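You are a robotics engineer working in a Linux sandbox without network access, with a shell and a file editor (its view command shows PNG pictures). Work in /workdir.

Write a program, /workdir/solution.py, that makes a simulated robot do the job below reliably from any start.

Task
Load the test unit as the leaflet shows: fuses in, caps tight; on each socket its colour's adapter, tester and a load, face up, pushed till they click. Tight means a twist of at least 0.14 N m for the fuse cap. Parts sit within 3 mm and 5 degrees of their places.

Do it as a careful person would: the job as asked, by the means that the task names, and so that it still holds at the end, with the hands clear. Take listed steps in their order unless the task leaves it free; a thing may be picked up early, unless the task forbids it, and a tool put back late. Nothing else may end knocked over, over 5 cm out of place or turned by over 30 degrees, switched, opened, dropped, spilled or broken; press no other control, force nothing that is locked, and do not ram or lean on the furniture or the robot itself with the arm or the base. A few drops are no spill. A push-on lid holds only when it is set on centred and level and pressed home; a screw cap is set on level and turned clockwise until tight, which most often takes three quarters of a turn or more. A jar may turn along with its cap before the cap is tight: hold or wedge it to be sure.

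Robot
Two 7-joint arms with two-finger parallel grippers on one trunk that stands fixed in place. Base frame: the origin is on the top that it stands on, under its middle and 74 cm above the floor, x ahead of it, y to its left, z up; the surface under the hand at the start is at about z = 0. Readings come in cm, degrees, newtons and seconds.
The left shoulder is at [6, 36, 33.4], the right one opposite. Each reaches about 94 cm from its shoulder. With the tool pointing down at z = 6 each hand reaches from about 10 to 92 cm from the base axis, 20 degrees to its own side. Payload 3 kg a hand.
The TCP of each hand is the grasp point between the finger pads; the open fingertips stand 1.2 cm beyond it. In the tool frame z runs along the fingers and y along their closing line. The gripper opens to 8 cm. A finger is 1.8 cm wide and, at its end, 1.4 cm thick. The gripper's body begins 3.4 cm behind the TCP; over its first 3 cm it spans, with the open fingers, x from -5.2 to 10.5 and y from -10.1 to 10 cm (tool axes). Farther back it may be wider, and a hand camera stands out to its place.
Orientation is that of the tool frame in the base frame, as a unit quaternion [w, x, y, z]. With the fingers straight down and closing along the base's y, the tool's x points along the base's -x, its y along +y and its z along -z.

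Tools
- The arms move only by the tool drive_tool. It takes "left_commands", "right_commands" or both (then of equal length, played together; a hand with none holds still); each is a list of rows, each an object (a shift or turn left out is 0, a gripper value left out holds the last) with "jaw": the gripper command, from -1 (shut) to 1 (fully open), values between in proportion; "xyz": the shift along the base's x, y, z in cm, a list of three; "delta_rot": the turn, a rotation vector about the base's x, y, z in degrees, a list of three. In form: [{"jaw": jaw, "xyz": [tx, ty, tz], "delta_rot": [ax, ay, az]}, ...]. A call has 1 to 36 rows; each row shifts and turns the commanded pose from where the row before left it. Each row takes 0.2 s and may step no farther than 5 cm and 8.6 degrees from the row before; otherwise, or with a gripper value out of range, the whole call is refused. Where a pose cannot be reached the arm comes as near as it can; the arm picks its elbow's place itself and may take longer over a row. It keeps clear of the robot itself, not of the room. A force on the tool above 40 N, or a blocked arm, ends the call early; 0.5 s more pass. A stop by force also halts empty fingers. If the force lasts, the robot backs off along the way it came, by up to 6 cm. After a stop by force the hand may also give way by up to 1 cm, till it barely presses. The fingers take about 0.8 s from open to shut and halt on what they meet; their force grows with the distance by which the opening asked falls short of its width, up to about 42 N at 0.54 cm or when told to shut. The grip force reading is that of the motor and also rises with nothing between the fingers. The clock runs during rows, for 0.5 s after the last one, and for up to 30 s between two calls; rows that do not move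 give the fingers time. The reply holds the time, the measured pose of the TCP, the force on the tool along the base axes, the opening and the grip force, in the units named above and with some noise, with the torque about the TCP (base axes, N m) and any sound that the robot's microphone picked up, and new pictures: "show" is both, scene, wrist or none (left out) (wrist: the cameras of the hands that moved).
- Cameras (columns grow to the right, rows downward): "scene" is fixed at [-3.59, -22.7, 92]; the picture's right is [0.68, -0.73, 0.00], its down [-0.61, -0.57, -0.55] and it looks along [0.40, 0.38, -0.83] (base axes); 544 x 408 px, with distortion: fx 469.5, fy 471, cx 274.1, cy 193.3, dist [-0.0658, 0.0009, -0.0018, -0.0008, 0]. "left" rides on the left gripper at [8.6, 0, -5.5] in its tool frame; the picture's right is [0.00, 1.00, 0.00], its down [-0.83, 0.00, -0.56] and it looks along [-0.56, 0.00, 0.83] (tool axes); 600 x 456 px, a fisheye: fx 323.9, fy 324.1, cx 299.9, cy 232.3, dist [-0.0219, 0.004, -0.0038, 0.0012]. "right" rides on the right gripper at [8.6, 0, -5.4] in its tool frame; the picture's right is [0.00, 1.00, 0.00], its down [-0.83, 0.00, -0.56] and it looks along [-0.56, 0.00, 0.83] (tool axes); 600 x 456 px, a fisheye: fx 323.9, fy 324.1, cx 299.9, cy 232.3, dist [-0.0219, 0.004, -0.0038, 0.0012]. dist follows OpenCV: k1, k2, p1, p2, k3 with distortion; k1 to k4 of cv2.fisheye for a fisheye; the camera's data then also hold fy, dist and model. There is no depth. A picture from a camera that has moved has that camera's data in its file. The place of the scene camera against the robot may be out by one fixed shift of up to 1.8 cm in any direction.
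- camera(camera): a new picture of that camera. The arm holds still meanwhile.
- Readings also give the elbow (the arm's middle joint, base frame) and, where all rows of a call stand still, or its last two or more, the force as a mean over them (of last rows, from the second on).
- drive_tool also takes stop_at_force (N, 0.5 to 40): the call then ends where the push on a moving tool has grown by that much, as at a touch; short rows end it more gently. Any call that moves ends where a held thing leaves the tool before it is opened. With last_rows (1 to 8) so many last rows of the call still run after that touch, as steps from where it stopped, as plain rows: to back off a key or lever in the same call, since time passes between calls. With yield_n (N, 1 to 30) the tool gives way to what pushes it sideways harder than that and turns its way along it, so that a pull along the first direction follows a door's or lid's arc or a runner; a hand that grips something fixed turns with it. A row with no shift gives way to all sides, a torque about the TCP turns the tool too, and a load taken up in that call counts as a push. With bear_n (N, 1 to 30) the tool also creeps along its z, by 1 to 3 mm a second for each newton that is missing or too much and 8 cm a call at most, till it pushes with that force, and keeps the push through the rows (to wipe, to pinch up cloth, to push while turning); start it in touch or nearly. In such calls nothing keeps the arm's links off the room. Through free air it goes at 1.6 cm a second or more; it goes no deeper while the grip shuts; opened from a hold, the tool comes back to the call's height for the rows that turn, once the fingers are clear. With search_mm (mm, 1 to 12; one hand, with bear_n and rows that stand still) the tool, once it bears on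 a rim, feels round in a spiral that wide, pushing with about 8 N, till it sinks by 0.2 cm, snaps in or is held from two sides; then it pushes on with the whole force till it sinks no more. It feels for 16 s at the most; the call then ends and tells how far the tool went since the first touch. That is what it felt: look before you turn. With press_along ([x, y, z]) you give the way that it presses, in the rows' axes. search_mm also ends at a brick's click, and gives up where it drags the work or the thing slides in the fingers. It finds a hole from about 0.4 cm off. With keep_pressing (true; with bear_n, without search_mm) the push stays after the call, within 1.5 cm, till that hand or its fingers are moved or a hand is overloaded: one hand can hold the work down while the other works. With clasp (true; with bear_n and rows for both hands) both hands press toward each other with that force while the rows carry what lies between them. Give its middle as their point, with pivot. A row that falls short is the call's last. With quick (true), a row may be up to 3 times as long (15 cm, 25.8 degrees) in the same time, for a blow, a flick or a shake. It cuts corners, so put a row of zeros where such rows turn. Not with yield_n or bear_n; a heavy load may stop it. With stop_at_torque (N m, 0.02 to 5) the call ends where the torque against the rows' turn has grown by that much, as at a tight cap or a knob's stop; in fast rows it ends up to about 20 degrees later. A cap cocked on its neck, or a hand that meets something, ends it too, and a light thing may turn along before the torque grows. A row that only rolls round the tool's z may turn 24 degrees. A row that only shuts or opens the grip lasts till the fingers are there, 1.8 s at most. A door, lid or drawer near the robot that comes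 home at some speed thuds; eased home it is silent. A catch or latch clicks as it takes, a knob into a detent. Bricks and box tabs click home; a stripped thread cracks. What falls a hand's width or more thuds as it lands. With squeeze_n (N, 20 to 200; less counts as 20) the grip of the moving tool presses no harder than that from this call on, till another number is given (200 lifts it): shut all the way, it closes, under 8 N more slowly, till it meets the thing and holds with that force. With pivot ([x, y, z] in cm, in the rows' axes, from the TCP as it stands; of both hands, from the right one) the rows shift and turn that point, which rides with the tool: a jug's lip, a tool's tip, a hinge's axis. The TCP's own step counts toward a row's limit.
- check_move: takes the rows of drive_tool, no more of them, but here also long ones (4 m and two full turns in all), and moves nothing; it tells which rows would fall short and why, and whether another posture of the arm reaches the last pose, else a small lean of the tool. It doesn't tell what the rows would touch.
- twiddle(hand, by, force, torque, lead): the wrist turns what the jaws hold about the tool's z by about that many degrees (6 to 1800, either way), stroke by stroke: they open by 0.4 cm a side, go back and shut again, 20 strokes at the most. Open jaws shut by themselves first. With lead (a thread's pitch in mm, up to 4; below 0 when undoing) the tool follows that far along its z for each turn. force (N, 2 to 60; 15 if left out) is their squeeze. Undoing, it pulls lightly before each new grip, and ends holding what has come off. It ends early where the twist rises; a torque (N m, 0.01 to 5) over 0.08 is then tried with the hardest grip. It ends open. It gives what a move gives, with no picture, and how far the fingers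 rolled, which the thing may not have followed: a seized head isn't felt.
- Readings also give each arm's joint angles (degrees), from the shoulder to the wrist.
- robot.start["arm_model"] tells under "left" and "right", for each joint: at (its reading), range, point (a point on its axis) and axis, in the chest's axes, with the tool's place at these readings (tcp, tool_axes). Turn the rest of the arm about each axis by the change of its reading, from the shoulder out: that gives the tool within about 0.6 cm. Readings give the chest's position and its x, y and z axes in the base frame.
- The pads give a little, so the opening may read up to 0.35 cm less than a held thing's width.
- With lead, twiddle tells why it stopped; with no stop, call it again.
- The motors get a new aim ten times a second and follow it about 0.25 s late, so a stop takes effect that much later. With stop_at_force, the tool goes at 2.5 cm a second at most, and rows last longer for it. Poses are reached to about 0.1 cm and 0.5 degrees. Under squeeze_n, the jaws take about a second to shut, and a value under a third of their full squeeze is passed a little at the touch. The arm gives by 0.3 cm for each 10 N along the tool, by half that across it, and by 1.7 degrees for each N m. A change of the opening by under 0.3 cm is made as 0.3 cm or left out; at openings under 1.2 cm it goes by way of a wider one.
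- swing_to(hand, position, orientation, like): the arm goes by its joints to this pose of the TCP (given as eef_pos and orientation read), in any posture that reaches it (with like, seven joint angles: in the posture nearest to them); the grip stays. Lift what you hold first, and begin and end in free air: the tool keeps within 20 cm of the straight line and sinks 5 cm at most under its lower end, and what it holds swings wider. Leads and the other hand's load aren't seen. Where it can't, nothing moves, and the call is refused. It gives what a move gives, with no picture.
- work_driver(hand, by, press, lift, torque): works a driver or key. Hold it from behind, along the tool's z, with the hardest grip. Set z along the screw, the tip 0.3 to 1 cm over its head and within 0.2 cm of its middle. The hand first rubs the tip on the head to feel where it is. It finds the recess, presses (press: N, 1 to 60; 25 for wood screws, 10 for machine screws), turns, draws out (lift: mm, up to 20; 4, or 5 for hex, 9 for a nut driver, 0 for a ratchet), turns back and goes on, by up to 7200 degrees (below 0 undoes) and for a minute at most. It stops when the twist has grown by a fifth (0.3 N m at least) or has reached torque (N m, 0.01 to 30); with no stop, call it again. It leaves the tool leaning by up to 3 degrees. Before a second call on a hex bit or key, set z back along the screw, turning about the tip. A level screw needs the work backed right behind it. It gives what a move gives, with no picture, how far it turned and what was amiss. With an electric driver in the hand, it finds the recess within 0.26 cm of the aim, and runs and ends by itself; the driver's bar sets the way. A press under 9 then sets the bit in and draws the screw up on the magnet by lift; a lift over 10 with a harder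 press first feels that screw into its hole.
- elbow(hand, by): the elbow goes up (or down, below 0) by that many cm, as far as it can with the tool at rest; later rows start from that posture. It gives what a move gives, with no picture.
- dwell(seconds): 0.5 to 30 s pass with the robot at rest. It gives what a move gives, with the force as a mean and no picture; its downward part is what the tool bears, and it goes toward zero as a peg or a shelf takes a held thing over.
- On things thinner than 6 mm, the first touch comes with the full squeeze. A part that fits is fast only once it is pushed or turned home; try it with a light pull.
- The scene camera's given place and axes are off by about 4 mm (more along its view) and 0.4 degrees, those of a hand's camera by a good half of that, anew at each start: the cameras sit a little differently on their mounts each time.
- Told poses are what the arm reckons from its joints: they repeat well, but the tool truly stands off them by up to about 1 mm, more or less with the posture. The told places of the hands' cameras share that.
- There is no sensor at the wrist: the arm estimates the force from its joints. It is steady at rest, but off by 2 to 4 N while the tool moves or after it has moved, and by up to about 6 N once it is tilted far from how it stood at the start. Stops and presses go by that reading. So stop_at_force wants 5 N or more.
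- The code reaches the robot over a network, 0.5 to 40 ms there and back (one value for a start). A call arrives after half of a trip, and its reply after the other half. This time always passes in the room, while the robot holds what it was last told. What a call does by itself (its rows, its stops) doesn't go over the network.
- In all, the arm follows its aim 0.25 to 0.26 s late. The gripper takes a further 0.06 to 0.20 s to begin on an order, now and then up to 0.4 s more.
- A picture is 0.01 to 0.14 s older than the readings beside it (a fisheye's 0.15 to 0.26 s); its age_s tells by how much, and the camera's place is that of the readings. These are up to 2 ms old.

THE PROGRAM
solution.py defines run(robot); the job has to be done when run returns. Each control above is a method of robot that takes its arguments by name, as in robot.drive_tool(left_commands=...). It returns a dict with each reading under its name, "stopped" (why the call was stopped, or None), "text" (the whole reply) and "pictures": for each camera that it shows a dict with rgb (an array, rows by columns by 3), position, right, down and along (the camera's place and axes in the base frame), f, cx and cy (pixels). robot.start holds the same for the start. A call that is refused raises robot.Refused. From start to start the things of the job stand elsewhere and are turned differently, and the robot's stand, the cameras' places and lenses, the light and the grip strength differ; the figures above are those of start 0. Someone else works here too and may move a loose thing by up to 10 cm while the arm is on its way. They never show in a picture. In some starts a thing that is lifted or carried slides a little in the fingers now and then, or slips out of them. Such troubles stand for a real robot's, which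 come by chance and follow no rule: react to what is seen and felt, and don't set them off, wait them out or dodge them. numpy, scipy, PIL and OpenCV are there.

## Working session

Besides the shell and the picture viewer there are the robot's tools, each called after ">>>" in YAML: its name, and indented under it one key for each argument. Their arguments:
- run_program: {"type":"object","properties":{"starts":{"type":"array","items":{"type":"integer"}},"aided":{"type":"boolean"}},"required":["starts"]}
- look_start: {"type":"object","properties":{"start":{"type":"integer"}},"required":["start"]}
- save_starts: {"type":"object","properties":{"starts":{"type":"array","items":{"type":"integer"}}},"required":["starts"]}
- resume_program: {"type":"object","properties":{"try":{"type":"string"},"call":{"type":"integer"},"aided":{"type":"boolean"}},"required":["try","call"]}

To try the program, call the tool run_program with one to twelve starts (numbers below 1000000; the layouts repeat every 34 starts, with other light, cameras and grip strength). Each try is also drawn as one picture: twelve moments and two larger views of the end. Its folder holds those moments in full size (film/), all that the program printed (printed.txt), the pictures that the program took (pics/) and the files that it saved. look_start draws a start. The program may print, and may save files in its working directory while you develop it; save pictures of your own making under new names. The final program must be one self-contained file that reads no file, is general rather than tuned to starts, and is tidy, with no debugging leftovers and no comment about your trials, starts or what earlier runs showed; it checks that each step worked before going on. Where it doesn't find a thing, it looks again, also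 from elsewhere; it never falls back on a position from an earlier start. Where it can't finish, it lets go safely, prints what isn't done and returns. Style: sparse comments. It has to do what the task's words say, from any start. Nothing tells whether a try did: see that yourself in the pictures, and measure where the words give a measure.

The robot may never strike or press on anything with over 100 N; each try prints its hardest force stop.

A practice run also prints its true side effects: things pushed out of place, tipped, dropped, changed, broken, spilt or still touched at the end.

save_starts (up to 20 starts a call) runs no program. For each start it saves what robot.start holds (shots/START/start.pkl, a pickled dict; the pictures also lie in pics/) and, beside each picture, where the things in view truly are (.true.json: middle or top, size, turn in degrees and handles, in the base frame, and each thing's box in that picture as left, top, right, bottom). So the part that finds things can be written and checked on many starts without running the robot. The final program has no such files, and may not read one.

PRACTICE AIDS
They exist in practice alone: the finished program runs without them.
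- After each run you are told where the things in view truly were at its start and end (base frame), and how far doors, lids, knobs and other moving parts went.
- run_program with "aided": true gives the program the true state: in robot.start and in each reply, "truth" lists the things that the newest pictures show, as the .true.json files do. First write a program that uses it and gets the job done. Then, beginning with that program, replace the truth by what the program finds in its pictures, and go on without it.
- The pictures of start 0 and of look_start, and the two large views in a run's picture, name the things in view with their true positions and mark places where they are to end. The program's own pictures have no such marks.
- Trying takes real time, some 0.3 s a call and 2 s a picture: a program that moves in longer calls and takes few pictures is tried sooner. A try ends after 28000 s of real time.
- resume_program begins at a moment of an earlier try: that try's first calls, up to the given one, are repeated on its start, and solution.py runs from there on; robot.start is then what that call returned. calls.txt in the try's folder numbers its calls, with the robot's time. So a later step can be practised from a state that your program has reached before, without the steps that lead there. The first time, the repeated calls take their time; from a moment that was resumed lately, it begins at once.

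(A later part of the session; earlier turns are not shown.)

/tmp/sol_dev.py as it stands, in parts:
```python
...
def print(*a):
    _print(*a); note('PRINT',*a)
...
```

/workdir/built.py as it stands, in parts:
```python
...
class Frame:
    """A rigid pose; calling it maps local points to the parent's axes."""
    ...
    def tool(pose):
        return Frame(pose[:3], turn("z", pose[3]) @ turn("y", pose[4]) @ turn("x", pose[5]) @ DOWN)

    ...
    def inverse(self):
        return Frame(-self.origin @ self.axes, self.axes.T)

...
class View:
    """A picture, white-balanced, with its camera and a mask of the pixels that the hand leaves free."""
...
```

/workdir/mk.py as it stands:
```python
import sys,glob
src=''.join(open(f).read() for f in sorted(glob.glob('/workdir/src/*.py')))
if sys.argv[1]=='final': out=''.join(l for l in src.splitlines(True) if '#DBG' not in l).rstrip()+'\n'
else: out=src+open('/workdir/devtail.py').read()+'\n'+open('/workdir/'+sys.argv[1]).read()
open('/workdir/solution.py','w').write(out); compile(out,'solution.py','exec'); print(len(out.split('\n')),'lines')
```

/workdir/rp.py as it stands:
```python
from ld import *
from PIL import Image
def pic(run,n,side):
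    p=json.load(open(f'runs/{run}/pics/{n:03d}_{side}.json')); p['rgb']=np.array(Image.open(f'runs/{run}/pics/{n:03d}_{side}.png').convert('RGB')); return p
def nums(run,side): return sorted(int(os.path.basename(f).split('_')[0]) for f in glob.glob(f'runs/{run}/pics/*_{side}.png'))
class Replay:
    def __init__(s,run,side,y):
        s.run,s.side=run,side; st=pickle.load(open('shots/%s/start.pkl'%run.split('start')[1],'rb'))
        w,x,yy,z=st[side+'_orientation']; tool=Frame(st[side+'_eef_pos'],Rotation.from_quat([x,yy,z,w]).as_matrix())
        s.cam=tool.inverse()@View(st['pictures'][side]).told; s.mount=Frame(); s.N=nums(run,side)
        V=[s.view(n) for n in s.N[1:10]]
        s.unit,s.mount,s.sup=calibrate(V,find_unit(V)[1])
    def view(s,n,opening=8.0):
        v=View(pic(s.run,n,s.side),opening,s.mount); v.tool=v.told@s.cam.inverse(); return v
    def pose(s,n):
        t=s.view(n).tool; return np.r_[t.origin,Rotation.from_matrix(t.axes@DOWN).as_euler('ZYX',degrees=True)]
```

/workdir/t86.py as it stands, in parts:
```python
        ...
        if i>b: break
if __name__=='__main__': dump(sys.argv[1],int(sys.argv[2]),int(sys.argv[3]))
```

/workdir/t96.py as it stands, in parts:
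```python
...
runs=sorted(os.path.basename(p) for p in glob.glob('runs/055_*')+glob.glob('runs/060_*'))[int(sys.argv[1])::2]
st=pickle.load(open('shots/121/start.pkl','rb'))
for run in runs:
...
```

```bash
cd /workdir && python3 mk.py final && awk 'length>120' solution.py | wc -l; grep -n "note(\|trace\|DBG\|open(" solution.py; cp solution.py final_v10.py; rm -rf src_v10; cp -r src src_v10; diff final_v9.py final_v10.py; python3 -c "import solution"
```

```text
1643 lines
0
694,695c694,695
<         for top, least in ((8, 150), (3.3, 40)):  # small, tall patches are mismatches
<             patches = ndimage.label(height > top)[0]
---
>         for top, gap, least in ((8, 0, 150), (3.3, 2, 75)):  # small, tall patches that lie apart are mismatches
>             patches = ndimage.label(ndimage.maximum_filter(height, gap + 1) > top)[0] * (height > top)
```

>>> run_program:
  starts: [138,139,140,141,142,143,144,145,146,147,148,149]

```text
start 138: the program ran to its end; ended at 1358 s after 1008 calls; force stops 0; side effects: none; picture: runs/062_start138/film.png
truly, at the start (base frame, cm): cartridge fuse middle [40.4, -27.0, 1.9], turned -94.0 degrees; cartridge fuse middle [36.1, -28.8, 1.9], turned -41.0 degrees; cartridge fuse middle [41.5, -10.6, 1.9], turned -27.0 degrees; cartridge fuse middle [30.4, -16.3, 1.9], turned -116.0 degrees; power adapter middle [37.6, 0.4, 1.6], turned -84.0 degrees; usb tester middle [22.6, -43.6, 0.8], turned -117.0 degrees; load resistor middle [23.8, -32.8, 1.0], turned -102.0 degrees; fuse cap middle [14.2, -5.9, 1.4], turned 111.0 degrees; power adapter middle [28.6, 0.0, 1.6], turned -94.0 degrees; usb tester middle [25.7, -38.2, 0.8], turned -91.0 degrees; load resistor middle [33.5, -52.6, 1.0],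 turned -102.0 degrees; fuse cap middle [38.3, -21.5, 1.4], turned -89.0 degrees; power adapter middle [38.4, 7.0, 1.6], turned -87.0 degrees; usb tester middle [33.3, -43.0, 0.8], turned -89.0 degrees; load resistor middle [48.1, -41.1, 1.0], turned -89.0 degrees; fuse cap middle [32.1, -26.5, 1.4], turned -90.0 degrees
truly, at the end (base frame, cm): cartridge fuse middle [49.7, -16.3, 6.1], turned -98.0 degrees; cartridge fuse middle [49.7, -23.7, 6.1], turned -33.0 degrees; cartridge fuse middle [49.7, -31.3, 6.1], turned 10.0 degrees; cartridge fuse middle [49.7, -8.7, 6.1], turned -116.0 degrees; power adapter middle [43.3, -8.7, 3.2], turned -90.0 degrees; usb tester middle [37.7, -8.8, 3.1], turned -90.0 degrees; load resistor middle [32.8, -16.3, 3.1], turned -90.0 degrees; fuse cap middle [49.7, -16.2, 7.2], turned 97.0 degrees; power adapter middle [43.3, -16.2, 3.2], turned -90.0 degrees; usb tester middle [37.7, -16.3, 3.1], turned -90.0 degrees; load resistor middle [32.8, -23.9, 3.0], turned -90.0 degrees; fuse cap middle [49.7, -23.7, 7.2], turned -97.0 degrees; power adapter middle [43.3, -23.8, 3.2], turned -90.0 degrees; usb tester middle [37.7, -23.8, 3.1], turned -90.0 degrees; load resistor middle [32.8, -31.3, 3.1], turned -90.0 degrees; fuse cap middle [49.7, -8.7, 7.2], turned -90.0 degrees
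green channel, load: the load is not all the way home
The test unit is loaded.

start 139: the program ran to its end; ended at 1171 s after 859 calls; force stops 0; side effects: none; picture: runs/062_start139/film.png
truly, at the start (base frame, cm): cartridge fuse middle [40.0, 54.8, 1.9], turned -127.0 degrees; cartridge fuse middle [20.2, 45.8, 1.9], turned -61.0 degrees; cartridge fuse middle [30.5, 15.9, 1.9], turned 92.0 degrees; cartridge fuse middle [34.1, 2.8, 1.9], turned 161.0 degrees; power adapter middle [38.7, 39.5, 1.6], turned -84.0 degrees; usb tester middle [19.5, -7.4, 0.8], turned -74.0 degrees; load resistor middle [16.3, 4.5, 1.0], turned -108.0 degrees; fuse cap middle [35.1, 16.0, 1.4], turned 178.0 degrees; power adapter middle [26.5, 40.3, 1.6], turned -89.0 degrees; usb tester middle [18.9, 10.3, 0.8], turned -82.0 degrees; load resistor middle [33.5, -12.6, 1.0], turned -75.0 degrees; fuse cap middle [37.1, 22.7, 1.4], turned 3.0 degrees; power adapter middle [37.7, 46.7, 1.6], turned -84.0 degrees; usb tester middle [45.9, -3.6, 0.8], turned -97.0 degrees; load resistor middle [42.1, 9.5, 1.0], turned -74.0 degrees; fuse cap middle [37.8, 28.4, 1.4], turned 42.0 degrees
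truly, at the end (base frame, cm): power adapter middle [43.3, 31.2, 3.2], turned -90.0 degrees; usb tester middle [37.7, 31.2, 3.2], turned -90.0 degrees; load resistor middle [32.8, 23.8, 3.2], turned -90.0 degrees; fuse cap middle [49.7, 31.2, 7.2], turned 148.0 degrees; power adapter middle [43.3, 23.8, 3.2], turned -90.0 degrees; usb tester middle [37.7, 23.8, 3.2], turned -90.0 degrees; load resistor middle [32.8, 8.8, 3.1], turned -90.0 degrees; fuse cap middle [49.7, 8.8, 7.2], turned 3.0 degrees; power adapter middle [43.3, 16.3, 3.2], turned -90.0 degrees; usb tester middle [37.7, 16.2, 3.1], turned -90.0 degrees; load resistor middle [32.8, 16.3, 3.1], turned -90.0 degrees; fuse cap middle [49.7, 16.3, 7.2], turned 42.0 degrees; power adapter middle [43.3, 8.8, 3.2], turned -90.0 degrees; usb tester middle [37.7, 8.7, 3.1], turned -90.0 degrees; load resistor middle [32.8, 31.2, 3.2], turned -90.0 degrees; fuse cap middle [49.7, 23.8, 7.2], turned 33.0 degrees
The test unit is loaded.

start 140: the program ran to its end; ended at 1210 s after 888 calls; force stops 0; side effects: none; picture: runs/062_start140/film.png
truly, at the start (base frame, cm): cartridge fuse middle [18.2, -19.8, 1.9], turned -136.0 degrees; cartridge fuse middle [24.9, -24.7, 1.9], turned -160.0 degrees; cartridge fuse middle [20.4, -53.9, 1.9], turned -153.0 degrees; cartridge fuse middle [35.4, -13.1, 1.9], turned -141.0 degrees; power adapter middle [38.5, 0.8, 1.6], turned -87.0 degrees; usb tester middle [24.4, -44.1, 0.8], turned -67.0 degrees; load resistor middle [29.1, -31.3, 1.0], turned -58.0 degrees; fuse cap middle [41.6, -51.0, 1.4], turned 18.0 degrees; power adapter middle [26.7, 0.1, 1.6], turned -93.0 degrees; usb tester middle [18.7, -26.2, 0.8], turned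 -63.0 degrees; load resistor middle [34.3, -48.2, 1.0], turned -99.0 degrees; fuse cap middle [30.0, -21.8, 1.4], turned 142.0 degrees; power adapter middle [38.4, 7.0, 1.6], turned -87.0 degrees; usb tester middle [37.0, -32.2, 0.8], turned -101.0 degrees; load resistor middle [48.0, -41.9, 1.0], turned -106.0 degrees; fuse cap middle [49.4, 4.9, 1.4], turned -153.0 degrees
truly, at the end (base frame, cm): cartridge fuse middle [49.7, -8.7, 6.1], turned -147.0 degrees; power adapter middle [43.3, -8.8, 3.2], turned -90.0 degrees; usb tester middle [37.7, -8.8, 3.2], turned -90.0 degrees; load resistor middle [32.8, -8.8, 3.1], turned -90.0 degrees; fuse cap middle [49.7, -23.7, 7.2], turned -1.0 degrees; power adapter middle [43.3, -16.3, 3.2], turned -90.0 degrees; usb tester middle [37.7, -16.3, 3.1], turned -90.0 degrees; load resistor middle [32.8, -16.3, 3.0], turned -90.0 degrees; fuse cap middle [49.7, -8.8, 7.2], turned 141.0 degrees; power adapter middle [43.3, -23.7, 3.2], turned -90.0 degrees; usb tester middle [37.7, -23.8, 3.2], turned -90.0 degrees; load resistor middle [32.8, -23.8, 3.2], turned -90.0 degrees; fuse cap middle [49.7, -16.2, 7.2], turned -93.0 degrees; power adapter middle [43.3, -31.3, 3.2], turned -90.0 degrees; usb tester middle [37.7, -31.3, 3.1], turned -90.0 degrees; load resistor middle [32.8, -31.3, 3.1], turned -90.0 degrees
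The test unit is loaded.

start 141: the program ran to its end; ended at 1400 s after 1014 calls; force stops 0; side effects: none; picture: runs/062_start141/film.png
truly, at the start (base frame, cm): cartridge fuse middle [40.1, 25.7, 1.9], turned -47.0 degrees; cartridge fuse middle [43.0, 10.1, 1.9], turned -94.0 degrees; cartridge fuse middle [35.2, 18.6, 1.9], turned -44.0 degrees; cartridge fuse middle [34.9, 28.0, 1.9], turned -10.0 degrees; power adapter middle [38.5, 40.3, 1.6], turned -82.0 degrees; usb tester middle [27.9, -9.9, 0.8], turned -100.0 degrees; load resistor middle [17.2, 1.0, 1.0], turned -113.0 degrees; fuse cap middle [28.6, 21.6, 1.4], turned 24.0 degrees; power adapter middle [29.4, 40.7, 1.6], turned -90.0 degrees; usb tester middle [20.6, 16.1, 0.8], turned -97.0 degrees; load resistor middle [40.4, -13.3, 1.0], turned -97.0 degrees; fuse cap middle [42.5, 4.7, 1.4], turned -93.0 degrees; power adapter middle [38.4, 47.0, 1.6], turned -87.0 degrees; usb tester middle [29.2, -3.3, 0.8], turned -89.0 degrees; load resistor middle [43.6, -1.6, 1.0], turned -70.0 degrees; fuse cap middle [39.5, 31.6, 1.4], turned -61.0 degrees
truly, at the end (base frame, cm): power adapter middle [43.3, 31.3, 3.2], turned -90.0 degrees; usb tester middle [37.7, 31.3, 3.2], turned -90.0 degrees; load resistor middle [32.8, 8.7, 3.2], turned -90.0 degrees; fuse cap middle [49.7, 31.3, 7.2], turned 24.0 degrees; power adapter middle [42.2, 21.2, 1.4], turned 23.0 degrees; usb tester middle [20.6, 16.1, 0.8], turned -97.0 degrees; load resistor middle [40.4, -13.3, 1.0], turned -97.0 degrees; fuse cap middle [49.7, 23.8, 7.2], turned -108.0 degrees; power adapter middle [43.3, 16.3, 3.2], turned -90.0 degrees; usb tester middle [29.2, -3.3, 0.8], turned -89.0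 degrees; load resistor middle [43.6, -1.6, 1.0], turned -70.0 degrees; fuse cap middle [49.7, 16.3, 7.2], turned -56.0 degrees; power adapter middle [43.3, 8.8, 3.2], turned -90.0 degrees; usb tester middle [37.7, 8.8, 3.2], turned -90.0 degrees; load resistor middle [32.8, 31.2, 3.1], turned -90.0 degrees; fuse cap middle [49.7, 8.8, 7.2], turned 178.0 degrees
yellow channel, adapter: the yellow adapter slipped out
yellow channel, adapter: something is in the hand's way
yellow channel, adapter: something is in the hand's way
yellow channel, adapter: something is in the hand's way
yellow channel, adapter: something is in the hand's way
green channel, tester: something is in the hand's way
green channel, tester: something is in the hand's way
green channel, tester: something is in the hand's way
green channel, tester: something is in the hand's way
green channel, tester: something is in the hand's way
Not done: adapter of the yellow channel, tester of the yellow channel, tester of the green channel, load of the yellow channel, load of the green channel

start 142: the program ran to its end; ended at 1120 s after 840 calls; force stops 0; side effects: none; picture: runs/062_start142/film.png
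truly, at the start (base frame, cm): cartridge fuse middle [48.2, 41.2, 1.9], turned 26.0 degrees; cartridge fuse middle [31.8, 23.3, 1.9], turned 151.0 degrees; cartridge fuse middle [41.0, 6.1, 1.9], turned -144.0 degrees; cartridge fuse middle [11.6, 7.2, 1.9], turned -91.0 degrees; power adapter middle [38.0, 39.8, 1.6], turned -85.0 degrees; usb tester middle [20.6, -7.8, 0.8], turned -80.0 degrees; load resistor middle [17.3, 7.1, 1.0], turned -64.0 degrees; fuse cap middle [40.1, 19.2, 1.4], turned 105.0 degrees; power adapter middle [29.4, 40.3, 1.6], turned -98.0 degrees; usb tester middle [23.0, -0.9, 0.8], turned -102.0 degrees; load resistor middle [34.5, -9.7, 1.0], turned -95.0 degrees; fuse cap middle [39.9, 26.0, 1.4], turned 13.0 degrees; power adapter middle [38.4, 47.0, 1.6], turned -87.0 degrees; usb tester middle [32.8, -3.1, 0.8], turned -93.0 degrees; load resistor middle [43.6, -1.3, 1.0], turned -69.0 degrees; fuse cap middle [29.4, 13.6, 1.4], turned -5.0 degrees
truly, at the end (base frame, cm): power adapter middle [43.3, 31.2, 3.2], turned -90.0 degrees; usb tester middle [37.7, 31.2, 3.2], turned -90.0 degrees; load resistor middle [32.8, 31.2, 3.1], turned -90.0 degrees; fuse cap middle [49.7, 23.8, 7.2], turned 105.0 degrees; power adapter middle [43.3, 23.7, 3.2], turned -90.0 degrees; usb tester middle [37.7, 23.7, 3.1], turned -90.0 degrees; load resistor middle [32.8, 8.7, 3.1], turned -90.0 degrees; fuse cap middle [49.7, 16.3, 7.2], turned 13.0 degrees; power adapter middle [43.3, 16.2, 3.2], turned -90.0 degrees; usb tester middle [37.7, 16.3, 3.2], turned -90.0 degrees; load resistor middle [32.8, 16.3, 3.2], turned -90.0 degrees; fuse cap middle [49.7, 8.8, 7.2], turned -14.0 degrees; power adapter middle [43.3, 8.7, 3.2], turned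 -90.0 degrees; usb tester middle [37.7, 8.7, 3.1], turned -90.0 degrees; load resistor middle [32.8, 23.7, 3.1], turned -90.0 degrees; fuse cap middle [49.7, 31.3, 7.2], turned -101.0 degrees
red channel, cap: the cap is not where it was
The test unit is loaded.

start 143: the program ran to its end; ended at 1234 s after 922 calls; force stops 0; side effects: none; picture: runs/062_start143/film.png
truly, at the start (base frame, cm): cartridge fuse middle [47.7, 7.6, 1.9], turned 14.0 degrees; cartridge fuse middle [26.4, -31.8, 1.9], turned 138.0 degrees; cartridge fuse middle [43.6, -26.4, 1.9], turned 72.0 degrees; power adapter middle [38.8, 0.6, 1.6], turned -85.0 degrees; usb tester middle [20.2, -49.2, 0.8], turned -80.0 degrees; load resistor middle [22.0, -43.9, 1.0], turned -79.0 degrees; fuse cap middle [22.2, -37.4, 1.4], turned -33.0 degrees; power adapter middle [28.6, 0.0, 1.6], turned -94.0 degrees; usb tester middle [33.6, -27.8, 0.8], turned -78.0 degrees; load resistor middle [37.5, -52.6, 1.0], turned -109.0 degrees; fuse cap middle [28.7, -52.4, 1.4], turned -69.0 degrees; power adapter middle [38.4, 7.0, 1.6], turned -87.0 degrees; usb tester middle [31.0, -42.9, 0.8], turned -76.0 degrees; load resistor middle [43.5, -41.2, 1.0], turned -75.0 degrees; fuse cap middle [54.2, 12.5, 1.4], turned -6.0 degrees; power adapter middle [29.5, 6.4, 1.6], turned -92.0 degrees
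truly, at the end (base frame, cm): cartridge fuse middle [49.7, -8.7, 6.1], turned 12.0 degrees; cartridge fuse middle [49.7, -31.2, 6.1], turned 72.0 degrees; power adapter middle [43.3, -8.7, 3.2], turned -90.0 degrees; usb tester middle [37.7, -8.8, 3.2], turned -90.0 degrees; load resistor middle [32.8, -16.3, 3.2], turned -90.0 degrees; fuse cap middle [49.7, -31.2, 7.2], turned -44.0 degrees; power adapter middle [43.3, -16.2, 3.2], turned -90.0 degrees; usb tester middle [37.7, -16.2, 3.2], turned -90.0 degrees; load resistor middle [32.8, -31.2, 3.2], turned -90.0 degrees; fuse cap middle [49.7, -23.7, 7.2], turned -41.0 degrees; power adapter middle [43.3, -23.7, 3.2], turned -90.0 degrees; usb tester middle [37.7, -23.7, 3.2], turned -90.0 degrees; load resistor middle [32.8, -23.7, 3.1], turned -90.0 degrees; fuse cap middle [49.7, -8.7, 7.2], turned 57.0 degrees; power adapter middle [43.3, -31.2, 3.2], turned -90.0 degrees; usb tester middle [37.7, -31.2, 3.2], turned -90.0 degrees
yellow channel, adapter: the yellow adapter slipped out
The test unit is loaded.

start 144: the program ran to its end; ended at 1242 s after 921 calls; force stops 0; side effects: none; picture: runs/062_start144/film.png
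truly, at the start (base frame, cm): cartridge fuse middle [43.3, 54.9, 1.9], turned 12.0 degrees; cartridge fuse middle [22.1, 17.6, 1.9], turned 42.0 degrees; cartridge fuse middle [37.8, 20.5, 1.9], turned 72.0 degrees; power adapter middle [38.0, 40.3, 1.6], turned -83.0 degrees; usb tester middle [23.7, -11.5, 0.8], turned -113.0 degrees; load resistor middle [25.4, -2.9, 1.0], turned -70.0 degrees; power adapter middle [28.6, 40.0, 1.6], turned -94.0 degrees; usb tester middle [18.6, 11.9, 0.8], turned -63.0 degrees; load resistor middle [35.1, -11.9, 1.0], turned -92.0 degrees; fuse cap middle [17.1, 39.1, 1.4], turned -176.0 degrees; power adapter middle [38.4, 47.0, 1.6], turned -87.0 degrees; usb tester middle [45.0, -3.0, 0.8], turned -70.0 degrees; load resistor middle [33.5, 8.8, 1.0], turned -53.0 degrees; fuse cap middle [38.5, 26.0, 1.4], turned -47.0 degrees; power adapter middle [29.0, 47.2, 1.6], turned -93.0 degrees; usb tester middle [41.6, 11.3, 0.8], turned -94.0 degrees
truly, at the end (base frame, cm): cartridge fuse middle [49.7, 8.8, 6.1], turned -58.0 degrees; power adapter middle [43.3, 31.3, 3.2], turned -90.0 degrees; usb tester middle [37.7, 31.3, 3.2], turned -90.0 degrees; load resistor middle [32.8, 23.8, 3.1], turned -90.0 degrees; fuse cap middle [49.7, 23.8, 7.2], turned 132.0 degrees; power adapter middle [43.3, 23.8, 3.2], turned -90.0 degrees; usb tester middle [37.7, 23.8, 3.1], turned -90.0 degrees; load resistor middle [32.8, 8.8, 3.1], turned -90.0 degrees; fuse cap middle [17.1, 39.1, 1.4], turned -176.0 degrees; power adapter middle [43.3, 16.3, 3.2], turned -90.0 degrees; usb tester middle [37.7, 16.3, 3.1], turned -90.0 degrees; load resistor middle [32.8, 16.3, 3.1], turned -90.0 degrees; fuse cap middle [49.7, 31.3, 7.2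], turned -47.0 degrees; power adapter middle [43.3, 8.8, 3.2], turned -90.0 degrees; usb tester middle [37.7, 8.8, 3.2], turned -90.0 degrees; load resistor middle [32.8, 31.2, 3.1], turned -90.0 degrees
blue channel, cap: something is in the hand's way
blue channel, cap: something is in the hand's way
blue channel, cap: something is in the hand's way
blue channel, cap: something is in the hand's way
blue channel, cap: something is in the hand's way
Not done: cap of the blue channel

start 145: the program ran to its end; ended at 1217 s after 891 calls; force stops 0; side effects: none; picture: runs/062_start145/film.png
truly, at the start (base frame, cm): cartridge fuse middle [24.9, -22.1, 1.9], turned -160.0 degrees; cartridge fuse middle [37.4, -25.8, 1.9], turned -25.0 degrees; cartridge fuse middle [43.9, -11.3, 1.9], turned -20.0 degrees; power adapter middle [38.0, -0.2, 1.6], turned -85.0 degrees; usb tester middle [29.6, -51.9, 0.8], turned -76.0 degrees; load resistor middle [26.1, -43.7, 1.0], turned -88.0 degrees; fuse cap middle [12.1, -5.4, 1.4], turned 13.0 degrees; power adapter middle [27.4, 0.7, 1.6], turned -90.0 degrees; usb tester middle [20.8, -35.0, 0.8], turned -61.0 degrees; load resistor middle [38.4, -52.3, 1.0], turned -65.0 degrees; fuse cap middle [33.2, -11.9, 1.4], turned 178.0 degrees; power adapter middle [38.4, 7.0, 1.6], turned -87.0 degrees; usb tester middle [36.3, -44.4, 0.8], turned -79.0 degrees; load resistor middle [43.2, -38.8, 1.0], turned -90.0 degrees; fuse cap middle [39.3, -33.1, 1.4], turned -71.0 degrees; power adapter middle [29.2, 6.9, 1.6], turned -91.0 degrees
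truly, at the end (base frame, cm): cartridge fuse middle [49.7, -23.7, 6.1], turned -19.0 degrees; power adapter middle [43.3, -8.7, 3.2], turned -90.0 degrees; usb tester middle [37.7, -8.7, 3.1], turned -90.0 degrees; load resistor middle [32.8, -16.3, 3.1], turned -90.0 degrees; fuse cap middle [49.7, -23.7, 7.2], turned -2.0 degrees; power adapter middle [43.3, -16.2, 3.2], turned -90.0 degrees; usb tester middle [37.7, -16.3, 3.2], turned -90.0 degrees; load resistor middle [32.8, -23.8, 3.1], turned -90.0 degrees; fuse cap middle [49.7, -16.2, 7.2], turned 168.0 degrees; power adapter middle [43.3, -23.7, 3.2], turned -90.0 degrees; usb tester middle [37.7, -23.8, 3.2], turned -90.0 degrees; load resistor middle [32.8, -31.3, 3.2], turned -90.0 degrees; fuse cap middle [49.7, -31.2, 7.2], turned -116.0 degrees; power adapter middle [43.3, -31.2, 3.2], turned -90.0 degrees; usb tester middle [37.7, -31.3, 3.2], turned -90.0 degrees; load resistor middle [32.8, -8.7, 3.1], turned -90.0 degrees
blue channel, adapter: the blue adapter slipped out
The test unit is loaded.

start 146: the program ran to its end; ended at 1332 s after 966 calls; force stops 1, the hardest at 40 N; side effects: none; picture: runs/062_start146/film.png
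truly, at the start (base frame, cm): cartridge fuse middle [53.7, 45.7, 1.9], turned 103.0 degrees; cartridge fuse middle [21.8, 14.8, 1.9], turned 118.0 degrees; cartridge fuse middle [27.1, 12.3, 1.9], turned 166.0 degrees; cartridge fuse middle [41.1, 18.5, 1.9], turned 47.0 degrees; power adapter middle [38.7, 40.1, 1.6], turned -83.0 degrees; usb tester middle [13.3, 3.4, 0.8], turned -66.0 degrees; load resistor middle [23.0, -2.5, 1.0], turned -86.0 degrees; fuse cap middle [39.2, 9.8, 1.4], turned -173.0 degrees; power adapter middle [30.2, 40.4, 1.6], turned -89.0 degrees; usb tester middle [22.7, 7.3, 0.8], turned -94.0 degrees; load resistor middle [48.3, -13.6, 1.0], turned -87.0 degrees; fuse cap middle [28.4, 25.9, 1.4], turned 107.0 degrees; power adapter middle [37.2, 46.5, 1.6], turned -91.0 degrees; usb tester middle [32.9, -2.2, 0.8], turned -86.0 degrees; load resistor middle [53.7, -5.8, 1.0], turned -113.0 degrees; fuse cap middle [39.8, 56.1, 1.4], turned 51.0 degrees
truly, at the end (base frame, cm): power adapter middle [43.3, 31.3, 3.2], turned -90.0 degrees; usb tester middle [37.7, 31.2, 3.2], turned -90.0 degrees; load resistor middle [32.8, 31.2, 3.2], turned -90.0 degrees; fuse cap middle [49.7, 16.3, 7.2], turned -173.0 degrees; power adapter middle [43.3, 23.8, 3.2], turned -90.0 degrees; usb tester middle [37.7, 23.8, 3.2], turned -90.0 degrees; load resistor middle [32.8, 23.7, 3.1], turned -90.0 degrees; fuse cap middle [49.7, 23.8, 7.2], turned 105.0 degrees; power adapter middle [43.3, 16.3, 3.2], turned -90.0 degrees; usb tester middle [37.7, 16.2, 3.1], turned -90.0 degrees; load resistor middle [32.8, 8.7, 3.1], turned -90.0 degrees; fuse cap middle [49.7, 31.3, 7.2], turned 7.0 degrees; power adapter middle [43.3, 8.8, 3.2], turned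 -90.0 degrees; usb tester middle [37.7, 8.7, 3.1], turned -90.0 degrees; load resistor middle [32.8, 16.2, 3.1], turned -90.0 degrees; fuse cap middle [49.7, 8.8, 7.2], turned 125.0 degrees
red channel, tester: the red tester slipped out
The test unit is loaded.

start 147: the program ran to its end; ended at 1253 s after 968 calls; force stops 0; side effects: none; picture: runs/062_start147/film.png
truly, at the start (base frame, cm): cartridge fuse middle [40.1, -10.6, 1.9], turned -105.0 degrees; cartridge fuse middle [38.8, -27.2, 1.9], turned -44.0 degrees; cartridge fuse middle [43.2, -13.8, 1.9], turned 146.0 degrees; power adapter middle [38.0, -0.2, 1.6], turned -85.0 degrees; usb tester middle [24.6, -49.9, 0.8], turned -82.0 degrees; load resistor middle [20.9, -44.1, 1.0], turned -83.0 degrees; fuse cap middle [17.6, -9.3, 1.4], turned 133.0 degrees; power adapter middle [28.6, 0.0, 1.6], turned -94.0 degrees; usb tester middle [25.6, -28.1, 0.8], turned -89.0 degrees; load resistor middle [34.0, -51.9, 1.0], turned -123.0 degrees; fuse cap middle [27.5, -34.5, 1.4], turned -178.0 degrees; power adapter middle [38.4, 7.0, 1.6], turned -87.0 degrees; usb tester middle [34.6, -43.0, 0.8], turned -76.0 degrees; load resistor middle [48.2, -42.2, 1.0], turned -89.0 degrees; fuse cap middle [31.6, -8.0, 1.4], turned -133.0 degrees; power adapter middle [28.4, 6.7, 1.6], turned -92.0 degrees
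truly, at the end (base frame, cm): cartridge fuse middle [49.7, -8.7, 6.1], turned -103.0 degrees; cartridge fuse middle [49.7, -16.3, 6.1], turned -44.0 degrees; cartridge fuse middle [49.7, -23.7, 6.1], turned 146.0 degrees; power adapter middle [43.3, -8.8, 3.2], turned -90.0 degrees; usb tester middle [37.7, -8.8, 3.2], turned -90.0 degrees; load resistor middle [32.8, -16.2, 3.2], turned -90.0 degrees; fuse cap middle [49.7, -31.2, 7.2], turned 133.0 degrees; power adapter middle [43.3, -16.2, 3.2], turned -90.0 degrees; usb tester middle [37.7, -16.2, 3.2], turned -90.0 degrees; load resistor middle [32.8, -23.7, 3.2], turned -90.0 degrees; fuse cap middle [49.7, -8.7, 7.2], turned -178.0 degrees; power adapter middle [43.3, -23.7, 3.2], turned -90.0 degrees; usb tester middle [37.7, -23.7, 3.2], turned -90.0 degrees; load resistor middle [32.8, -31.3, 3.1], turned -90.0 degrees; fuse cap middle [49.7, -16.2, 7.2], turned -100.0 degrees; power adapter middle [43.3, -31.2, 3.2], turned -90.0 degrees
red channel, cap: the cap is not where it was
blue channel, adapter: the blue adapter slipped out
The test unit is loaded.

start 148: the program ran to its end; ended at 1299 s after 979 calls; force stops 0; side effects: none; picture: runs/062_start148/film.png
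truly, at the start (base frame, cm): cartridge fuse middle [17.8, -17.7, 1.9], turned 166.0 degrees; cartridge fuse middle [38.6, 14.6, 1.9], turned -30.0 degrees; cartridge fuse middle [20.4, -32.5, 1.9], turned 128.0 degrees; cartridge fuse middle [16.9, -14.4, 1.9], turned -3.0 degrees; power adapter middle [38.4, 0.0, 1.6], turned -85.0 degrees; usb tester middle [23.3, -52.2, 0.8], turned -103.0 degrees; load resistor middle [19.8, -42.7, 1.0], turned -83.0 degrees; fuse cap middle [8.3, -15.5, 1.4], turned 21.0 degrees; power adapter middle [29.7, 0.6, 1.6], turned -92.0 degrees; usb tester middle [15.8, -25.5, 0.8], turned -113.0 degrees; load resistor middle [39.2, -48.6, 1.0], turned -106.0 degrees; fuse cap middle [32.6, -16.9, 1.4], turned 74.0 degrees; power adapter middle [38.7, 6.4, 1.6], turned -92.0 degrees; usb tester middle [30.2, -45.3, 0.8], turned -110.0 degrees; load resistor middle [37.8, -32.3, 1.0], turned -98.0 degrees; fuse cap middle [41.6, -25.0, 1.4], turned -22.0 degrees
truly, at the end (base frame, cm): cartridge fuse middle [49.7, -8.8, 6.1], turned -57.0 degrees; power adapter middle [43.3, -8.7, 3.2], turned -90.0 degrees; usb tester middle [37.7, -8.8, 3.2], turned -90.0 degrees; load resistor middle [32.8, -31.2, 3.2], turned -90.0 degrees; fuse cap middle [49.7, -16.2, 7.2], turned -39.0 degrees; power adapter middle [43.3, -16.3, 3.2], turned -90.0 degrees; usb tester middle [37.7, -16.2, 3.2], turned -90.0 degrees; load resistor middle [32.8, -8.8, 3.1], turned -90.0 degrees; fuse cap middle [49.7, -23.7, 7.2], turned 86.0 degrees; power adapter middle [43.3, -23.8, 3.2], turned -90.0 degrees; usb tester middle [37.7, -23.8, 3.2], turned -90.0 degrees; load resistor middle [32.8, -23.8, 3.1], turned -90.0 degrees; fuse cap middle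 [49.7, -31.2, 7.2], turned -22.0 degrees; power adapter middle [43.3, -31.3, 3.2], turned -90.0 degrees; usb tester middle [37.7, -31.2, 3.2], turned -90.0 degrees; load resistor middle [32.8, -16.3, 3.2], turned -90.0 degrees
yellow channel, cap: the cap is not where it was
red channel, load: the load slipped out
The test unit is loaded.

start 149: the program ran to its end; ended at 1166 s after 874 calls; force stops 0; side effects: none; picture: runs/062_start149/film.png
truly, at the start (base frame, cm): cartridge fuse middle [28.4, 17.9, 1.9], turned 70.0 degrees; cartridge fuse middle [34.1, 24.5, 1.9], turned -73.0 degrees; cartridge fuse middle [44.1, 7.4, 1.9], turned -137.0 degrees; cartridge fuse middle [42.2, 10.8, 1.9], turned 45.0 degrees; power adapter middle [38.3, 39.7, 1.6], turned -77.0 degrees; usb tester middle [19.2, -7.8, 0.8], turned -69.0 degrees; load resistor middle [17.5, 0.7, 1.0], turned -73.0 degrees; fuse cap middle [40.5, 29.9, 1.4], turned 124.0 degrees; power adapter middle [28.0, 40.7, 1.6], turned -94.0 degrees; usb tester middle [19.8, 13.3, 0.8], turned -66.0 degrees; load resistor middle [34.4, -11.5, 1.0], turned -88.0 degrees; fuse cap middle [42.4, 22.9, 1.4], turned 98.0 degrees; power adapter middle [38.4, 47.0, 1.6], turned -87.0 degrees; usb tester middle [30.3, -5.5, 0.8], turned -81.0 degrees; load resistor middle [44.7, -3.1, 1.0], turned -91.0 degrees; fuse cap middle [48.2, 49.9, 1.4], turned 37.0 degrees
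truly, at the end (base frame, cm): power adapter middle [43.3, 31.3, 3.2], turned -90.0 degrees; usb tester middle [37.7, 31.3, 3.2], turned -90.0 degrees; load resistor middle [32.8, 31.3, 3.2], turned -90.0 degrees; fuse cap middle [49.7, 31.3, 7.2], turned 125.0 degrees; power adapter middle [43.3, 23.8, 3.2], turned -90.0 degrees; usb tester middle [37.7, 23.8, 3.1], turned -90.0 degrees; load resistor middle [32.8, 16.3, 3.0], turned -90.0 degrees; fuse cap middle [49.7, 16.3, 7.2], turned 98.0 degrees; power adapter middle [43.3, 16.3, 3.2], turned -90.0 degrees; usb tester middle [37.7, 16.3, 3.1], turned -90.0 degrees; load resistor middle [32.8, 8.8, 3.0], turned -90.0 degrees; fuse cap middle [49.7, 23.8, 7.2], turned 38.0 degrees; power adapter middle [43.3, 8.8, 3.2], turned -90.0 degrees; usb tester middle [37.7, 8.8, 3.1], turned -90.0 degrees; load resistor middle [32.8, 23.8, 3.0], turned -90.0 degrees; fuse cap middle [49.7, 8.8, 7.2], turned 52.0 degrees
blue channel, tester: the blue tester is not where it was
The test unit is loaded.
```

```bash
cd /workdir && cat > t98.py <<'E'
from rp import *
def rep(run):
    side='left' if len(nums(run,'left'))>20 else 'right'
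    R=Replay.__new__(Replay); R.run,R.side=run,side
    st=pickle.load(open('shots/121/start.pkl','rb'))
    w,x,yy,z=st[side+'_orientation']; tool=Frame(st[side+'_eef_pos'],Rotation.from_quat([x,yy,z,w]).as_matrix())
    R.cam=tool.inverse()@View(st['pictures'][side]).told; R.mount=Frame(); R.N=nums(run,side); R.st=st
    return R
if __name__=='__main__':
  for s,lo,hi in ((144,300,460),(141,470,900)):
    R=rep('062_start%d'%s)
    L=[l.split() for l in open(f'runs/062_start{s}/calls.txt')]; C=dict(zip(R.N[1:],[int(l[0]) for l in L if l[-1]=='camera']))
    P={n:R.pose(n) for n in R.N if lo<n<hi}
    print(s,'; '.join('%d/%d %s'%(n,C[n],p.round(1).tolist() if p[2]<9 else 'S' if p[2]>16 else p.round().astype(int).tolist()[:5]) for n,p in P.items()))
E
python3 t98.py; sed -n 325,400p runs/062_start144/calls.txt | tr '\n' ';'
```

```text
144 332/293 S; 337/297 [53.4, 48.5, 6.1, -29.9, 0.0, -0.5]; 343/303 [49, 16, 16, 0, 0]; 430/385 S; 432/387 [28, 36, 14, -14, 45]; 434/389 [25, 48, 14, 46, 45]; 439/394 [20.4, 45.4, 5.9, 44.6, 60.1, -15.6]; 445/400 S; 448/402 S; 450/404 S; 452/406 S; 454/408 S; 456/410 S; 458/412 S
141 528/481 S; 532/485 [37.1, 39.9, 5.8, 7.9, -0.0, 0.1]; 537/489 [37.0, 39.8, 2.1, 8.4, -0.1, 0.1]; 540/492 [49, 31, 13, 0, 0]; 543/495 [39.6, 31.2, 3.8, -0.3, 0.2, -0.2]; 553/505 [46, 31, 13, 0, 0]; 555/507 [45, 16, 13, 0, 0]; 559/511 [37.1, 46.9, 5.7, 2.8, 7.9, -0.2]; 563/515 [36.9, 46.7, 2.1, 3.2, 8.1, 0.1]; 567/518 [50, 16, 13, 0, 8]; 570/521 [39.7, 16.1, 3.7, -0.1, 8.0, -0.2]; 578/529 [46, 16, 13, 0, 8]; 580/531 [46, 31, 13, 0, 8]; 582/533 [40, 37, 14, -18, 44]; 584/535 [37, 48, 14, 42, 45]; 588/539 [29.5, 36.8, 5.6, -90.1, 45.2, -0.4]; 603/553 [32.3, 20.3, 5.5, -60.2, -0.3, -0.1]; 607/557 [32.5, 20.4, 2.0, -60.8, 0.2, -0.1]; 612/562 S; 614/564 S; 616/566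 S; 618/568 S; 620/570 S; 623/572 S; 625/574 S; 627/576 S; 629/578 S; 632/581 [40, 47, 14, -3, 45]; 634/583 [35, 57, 14, 57, 45]; 638/587 [27.5, 47.0, 6.4, 16.2, 24.8, 14.6]; 653/601 [32.0, 19.8, 5.5, -0.2, -0.3, -0.0]; 657/605 [31.6, 19.9, 1.9, -0.7, 0.1, -0.3]; 661/609 [49, 8, 12, 0, 0]; 664/612 [39.6, 8.5, 3.8, -0.2, -0.2, -0.1]; 672/620 [45, 8, 13, 0, -1]; 674/622 [45, 23, 13, 0, 0]; 676/624 [44, 22, 14, 8, 10]; 678/626 [43, 20, 14, -52, 10]; 682/630 [41.3, 23.2, 6.2, -47.0, 7.9, 14.7]; 687/635 S; 690/638 S; 694/641 S; 696/643 S; 698/645 S; 700/647 S; 702/649 S; 704/651 S; 706/653 S; 708/655 [43, 22, 14, 9, 10]; 710/657 [43, 21, 14, -52, 10]; 714/661 [41.5, 23.2, 6.1, -46.6, 0.0, 14.9]; 721/667 S; 723/669 S; 725/671 S; 727/673 S; 729/675 S; 731/677 S; 733/679 S; 735/681 S; 737/683 S; 739/685 [43, 22, 14, 8, 10]; 741/687 [43, 20, 14, -52, 10]; 745/691 [41.1, 23.0, 5.9, -46.9, -0.1, 0.0]; 750/696 S; 753/699 S; 756/701 S; 758/703 S; 760/705 S; 762/707 S; 764/709 S; 766/711 S; 768/713 S; 770/715 [43, 22, 14, 8, 10]; 772/717 [43, 21, 14, -51, 10]; 776/721 [41.4, 23.1, 6.2, -46.9, 14.8, 14.9]; 781/726 S; 783/728 S; 785/730 S; 787/732 S; 789/734 S; 791/736 S; 794/738 S; 796/740 S; 798/742 S; 802/746 [26.8, -9.9, 5.2, -10.4, 7.8, -0.1]; 806/750 [26.6, -9.8, 1.6, -10.4, 7.8, -0.0]; 809/753 [46, 31, 13, 0, 8]; 812/756 [34.8, 31.1, 4.0, -0.3, 8.0, -0.1]; 820/764 [41, 31, 13, 0, 7]; 822/766 [41, 16, 13, 0, 8]; 826/770 [30.9, 11.7, 5.1, -0.7, -0.1, -0.2]; 830/774 [30.7, 11.8, 1.5, -0.7, -0.1, -0.3]; 834/778 [45, 8, 13, 0, 0]; 845/788 [32.0, 18.3, 5.0, 0.0, -0.1, -0.3]; 849/792 [32.6, 18.2, 1.5, 0.0, -0.1, -0.3]; 852/795 [45, 8, 13, 0, 0]; 855/798 [34.8, 8.5, 3.9, -0.1, -0.0, -0.2]; 863/806 [40, 8, 13, 0, -1]; 865/808 [40, 24, 13, 0, 0]; 867/810 [44, 22, 14, 8, 10]; 869/812 [43, 20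, 14, -52, 10]; 873/816 [41.1, 23.1, 5.5, -47.0, -0.1, -0.1]; 878/821 S; 880/823 S; 882/825 S; 884/827 S; 886/829 S; 888/831 S; 891/833 S; 893/835 S; 895/837 S; 897/839 [43, 22, 14, 9, 10]; 899/841 [43, 21, 14, -52, 10]
325 449.7 s drive_tool;326 451.0 s drive_tool;327 452.1 s drive_tool;328 454.3 s drive_tool;329 455.2 s drive_tool;330 456.5 s drive_tool;331 457.6 s drive_tool;332 459.8 s drive_tool;333 461.1 s drive_tool;334 462.2 s drive_tool;335 463.3 s drive_tool;336 465.7 s drive_tool;337 467.0 s drive_tool;338 468.3 s drive_tool;339 469.2 s drive_tool;340 471.4 s drive_tool;341 472.3 s drive_tool;342 473.6 s drive_tool;343 474.5 s drive_tool;344 476.6 s drive_tool;345 477.6 s drive_tool;346 478.7 s drive_tool;347 479.8 s drive_tool;348 482.1 s drive_tool;349 483.5 s drive_tool;350 484.8 s drive_tool;351 485.7 s drive_tool;352 487.9 s drive_tool;353 488.8 s drive_tool;354 490.1 s drive_tool;355 491.2 s drive_tool;356 493.5 s drive_tool;357 494.4 s drive_tool;358 495.6 s drive_tool;359 496.5 s drive_tool;360 498.8 s drive_tool;361 499.7 s drive_tool;362 501.1 s drive_tool;363 502.0 s drive_tool;364 504.1 s drive_tool;365 505.4 s drive_tool;366 506.8 s drive_tool;367 507.9 s drive_tool;368 510.0 s drive_tool;369 511.3 s drive_tool;370 512.5 s drive_tool;371 513.6 s drive_tool;372 515.9 s drive_tool;373 516.8 s drive_tool;374 518.1 s drive_tool;375 519.1 s drive_tool;376 521.2 s drive_tool;377 522.1 s drive_tool;378 523.5 s drive_tool;379 524.6 s drive_tool;380 526.8 s drive_tool;381 527.7 s drive_tool;382 528.4 s drive_tool;383 529.1 s drive_tool;384 530.1 s drive_tool;385 530.1 s camera;386 533.8 s drive_tool;387 533.8 s camera;388 536.2 s drive_tool;389 536.2 s camera;390 537.8 s drive_tool;391 539.3 s swing_to;392 539.4 s check_move;393 545.8 s drive_tool;394 545.8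 s camera;395 546.6 s drive_tool;396 549.0 s drive_tool;397 550.5 s drive_tool;398 555.0 s drive_tool;399 556.2 s swing_to;400 556.2 s camera;
```

```bash
cd /workdir && cat > t99.py <<'E'
from t98 import *
R=rep('062_start144'); L=[l.split() for l in open(f'runs/062_start144/calls.txt')]; C=dict(zip(R.N[1:],[int(l[0]) for l in L if l[-1]=='camera']))
P={n:R.pose(n) for n in R.N if 430<n<700}
print('; '.join('%d/%d %s'%(n,C[n],p.round(1).tolist()) for n,p in P.items() if p[2]<9))
low=[n for n,p in P.items() if p[2]<9][:2]
Ls=[(144,434),(144,low[0]),(144,low[1]),(141,676),(141,682),(141,745)]
a=[cv2.rotate(cv2.imread(f'runs/062_start{s}/pics/{n}_left.png'),cv2.ROTATE_180) for s,n in Ls]
for im,n in zip(a,Ls): cv2.putText(im,str(n),(5,450),0,.8,(255,0,255),2)
cv2.imwrite('v/g.png',np.vstack([np.hstack(a[:3]),np.hstack(a[3:])]))
E
python3 t99.py; sed -n 394,430p runs/062_start144/calls.txt | tr '\n' ';'; echo; sed -n 628,636p runs/062_start141/calls.txt | tr '\n' ';'; sed -n 689,696p runs/062_start141/calls.txt | tr '\n' ';'; ls runs/062_start144/film runs/062_start141/film
```

```text
439/394 [20.4, 45.4, 5.9, 44.6, 60.1, -15.6]; 471/424 [21.0, 43.3, 5.8, 44.9, 54.7, -0.0]; 501/453 [21.9, 42.0, 6.7, 29.4, 54.5, -0.6]; 531/482 [22.5, 40.7, 6.7, 14.8, 54.8, -0.3]; 561/511 [20.4, 45.4, 5.9, 45.1, 59.9, -15.0]; 587/536 [36.3, 40.2, 6.2, 6.5, -0.1, -0.1]; 591/540 [36.1, 40.2, 2.7, 6.5, -0.1, -0.1]; 598/546 [39.3, 31.4, 4.3, -0.2, -0.3, 0.2]; 612/560 [40.3, 11.4, 5.1, -4.0, -0.3, 0.2]; 629/576 [36.6, 47.0, 5.7, 2.6, 8.0, 0.1]; 633/580 [36.6, 47.0, 2.2, 2.5, 7.8, -0.4]; 639/586 [39.5, 16.4, 3.8, 0.2, 7.7, -0.1]; 653/600 [26.4, 40.1, 5.7, -3.7, 24.9, -0.5]; 669/615 [31.7, 20.1, 5.5, 0.2, -0.1, -0.3]; 673/619 [31.6, 20.1, 1.9, -0.3, 0.1, 0.1]; 679/625 [39.4, 23.8, 3.8, 0.0, -0.1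, -0.1]; 697/643 [27.8, 47.2, 6.3, 15.9, 14.9, 14.7]
394 545.8 s camera;395 546.6 s drive_tool;396 549.0 s drive_tool;397 550.5 s drive_tool;398 555.0 s drive_tool;399 556.2 s swing_to;400 556.2 s camera;401 557.8 s drive_tool;402 557.8 s camera;403 559.3 s drive_tool;404 559.4 s camera;405 561.7 s drive_tool;406 561.7 s camera;407 564.1 s drive_tool;408 564.1 s camera;409 566.5 s drive_tool;410 566.5 s camera;411 568.8 s drive_tool;412 568.9 s camera;413 570.4 s drive_tool;414 570.4 s camera;415 572.0 s drive_tool;416 572.0 s camera;417 582.2 s drive_tool;418 582.3 s camera;419 584.6 s drive_tool;420 584.6 s camera;421 586.0 s drive_tool;422 586.0 s check_move;423 591.7 s drive_tool;424 591.7 s camera;425 592.5 s drive_tool;426 594.0 s drive_tool;427 595.3 s drive_tool;428 599.0 s drive_tool;429 599.0 s camera;430 600.5 s drive_tool;
628 872.1 s check_move;629 875.7 s drive_tool;630 875.7 s camera;631 876.5 s drive_tool;632 877.5 s drive_tool;633 878.5 s drive_tool;634 881.2 s drive_tool;635 881.2 s camera;636 882.7 s drive_tool;689 969.5 s check_move;690 973.0 s drive_tool;691 973.0 s camera;692 973.8 s drive_tool;693 975.1 s drive_tool;694 976.1 s drive_tool;695 978.9 s drive_tool;696 978.9 s camera;runs/062_start141/film:
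00_0s.png
01_52s.png
02_100s.png
03_149s.png
04_233s.png
05_321s.png
06_495s.png
07_678s.png
08_840s.png
09_983s.png
10_1212s.png
11_1400s.png

runs/062_start144/film:
00_0s.png
01_50s.png
02_96s.png
03_137s.png
04_213s.png
05_296s.png
06_452s.png
07_625s.png
08_772s.png
09_906s.png
10_1117s.png
11_1242s.png
```

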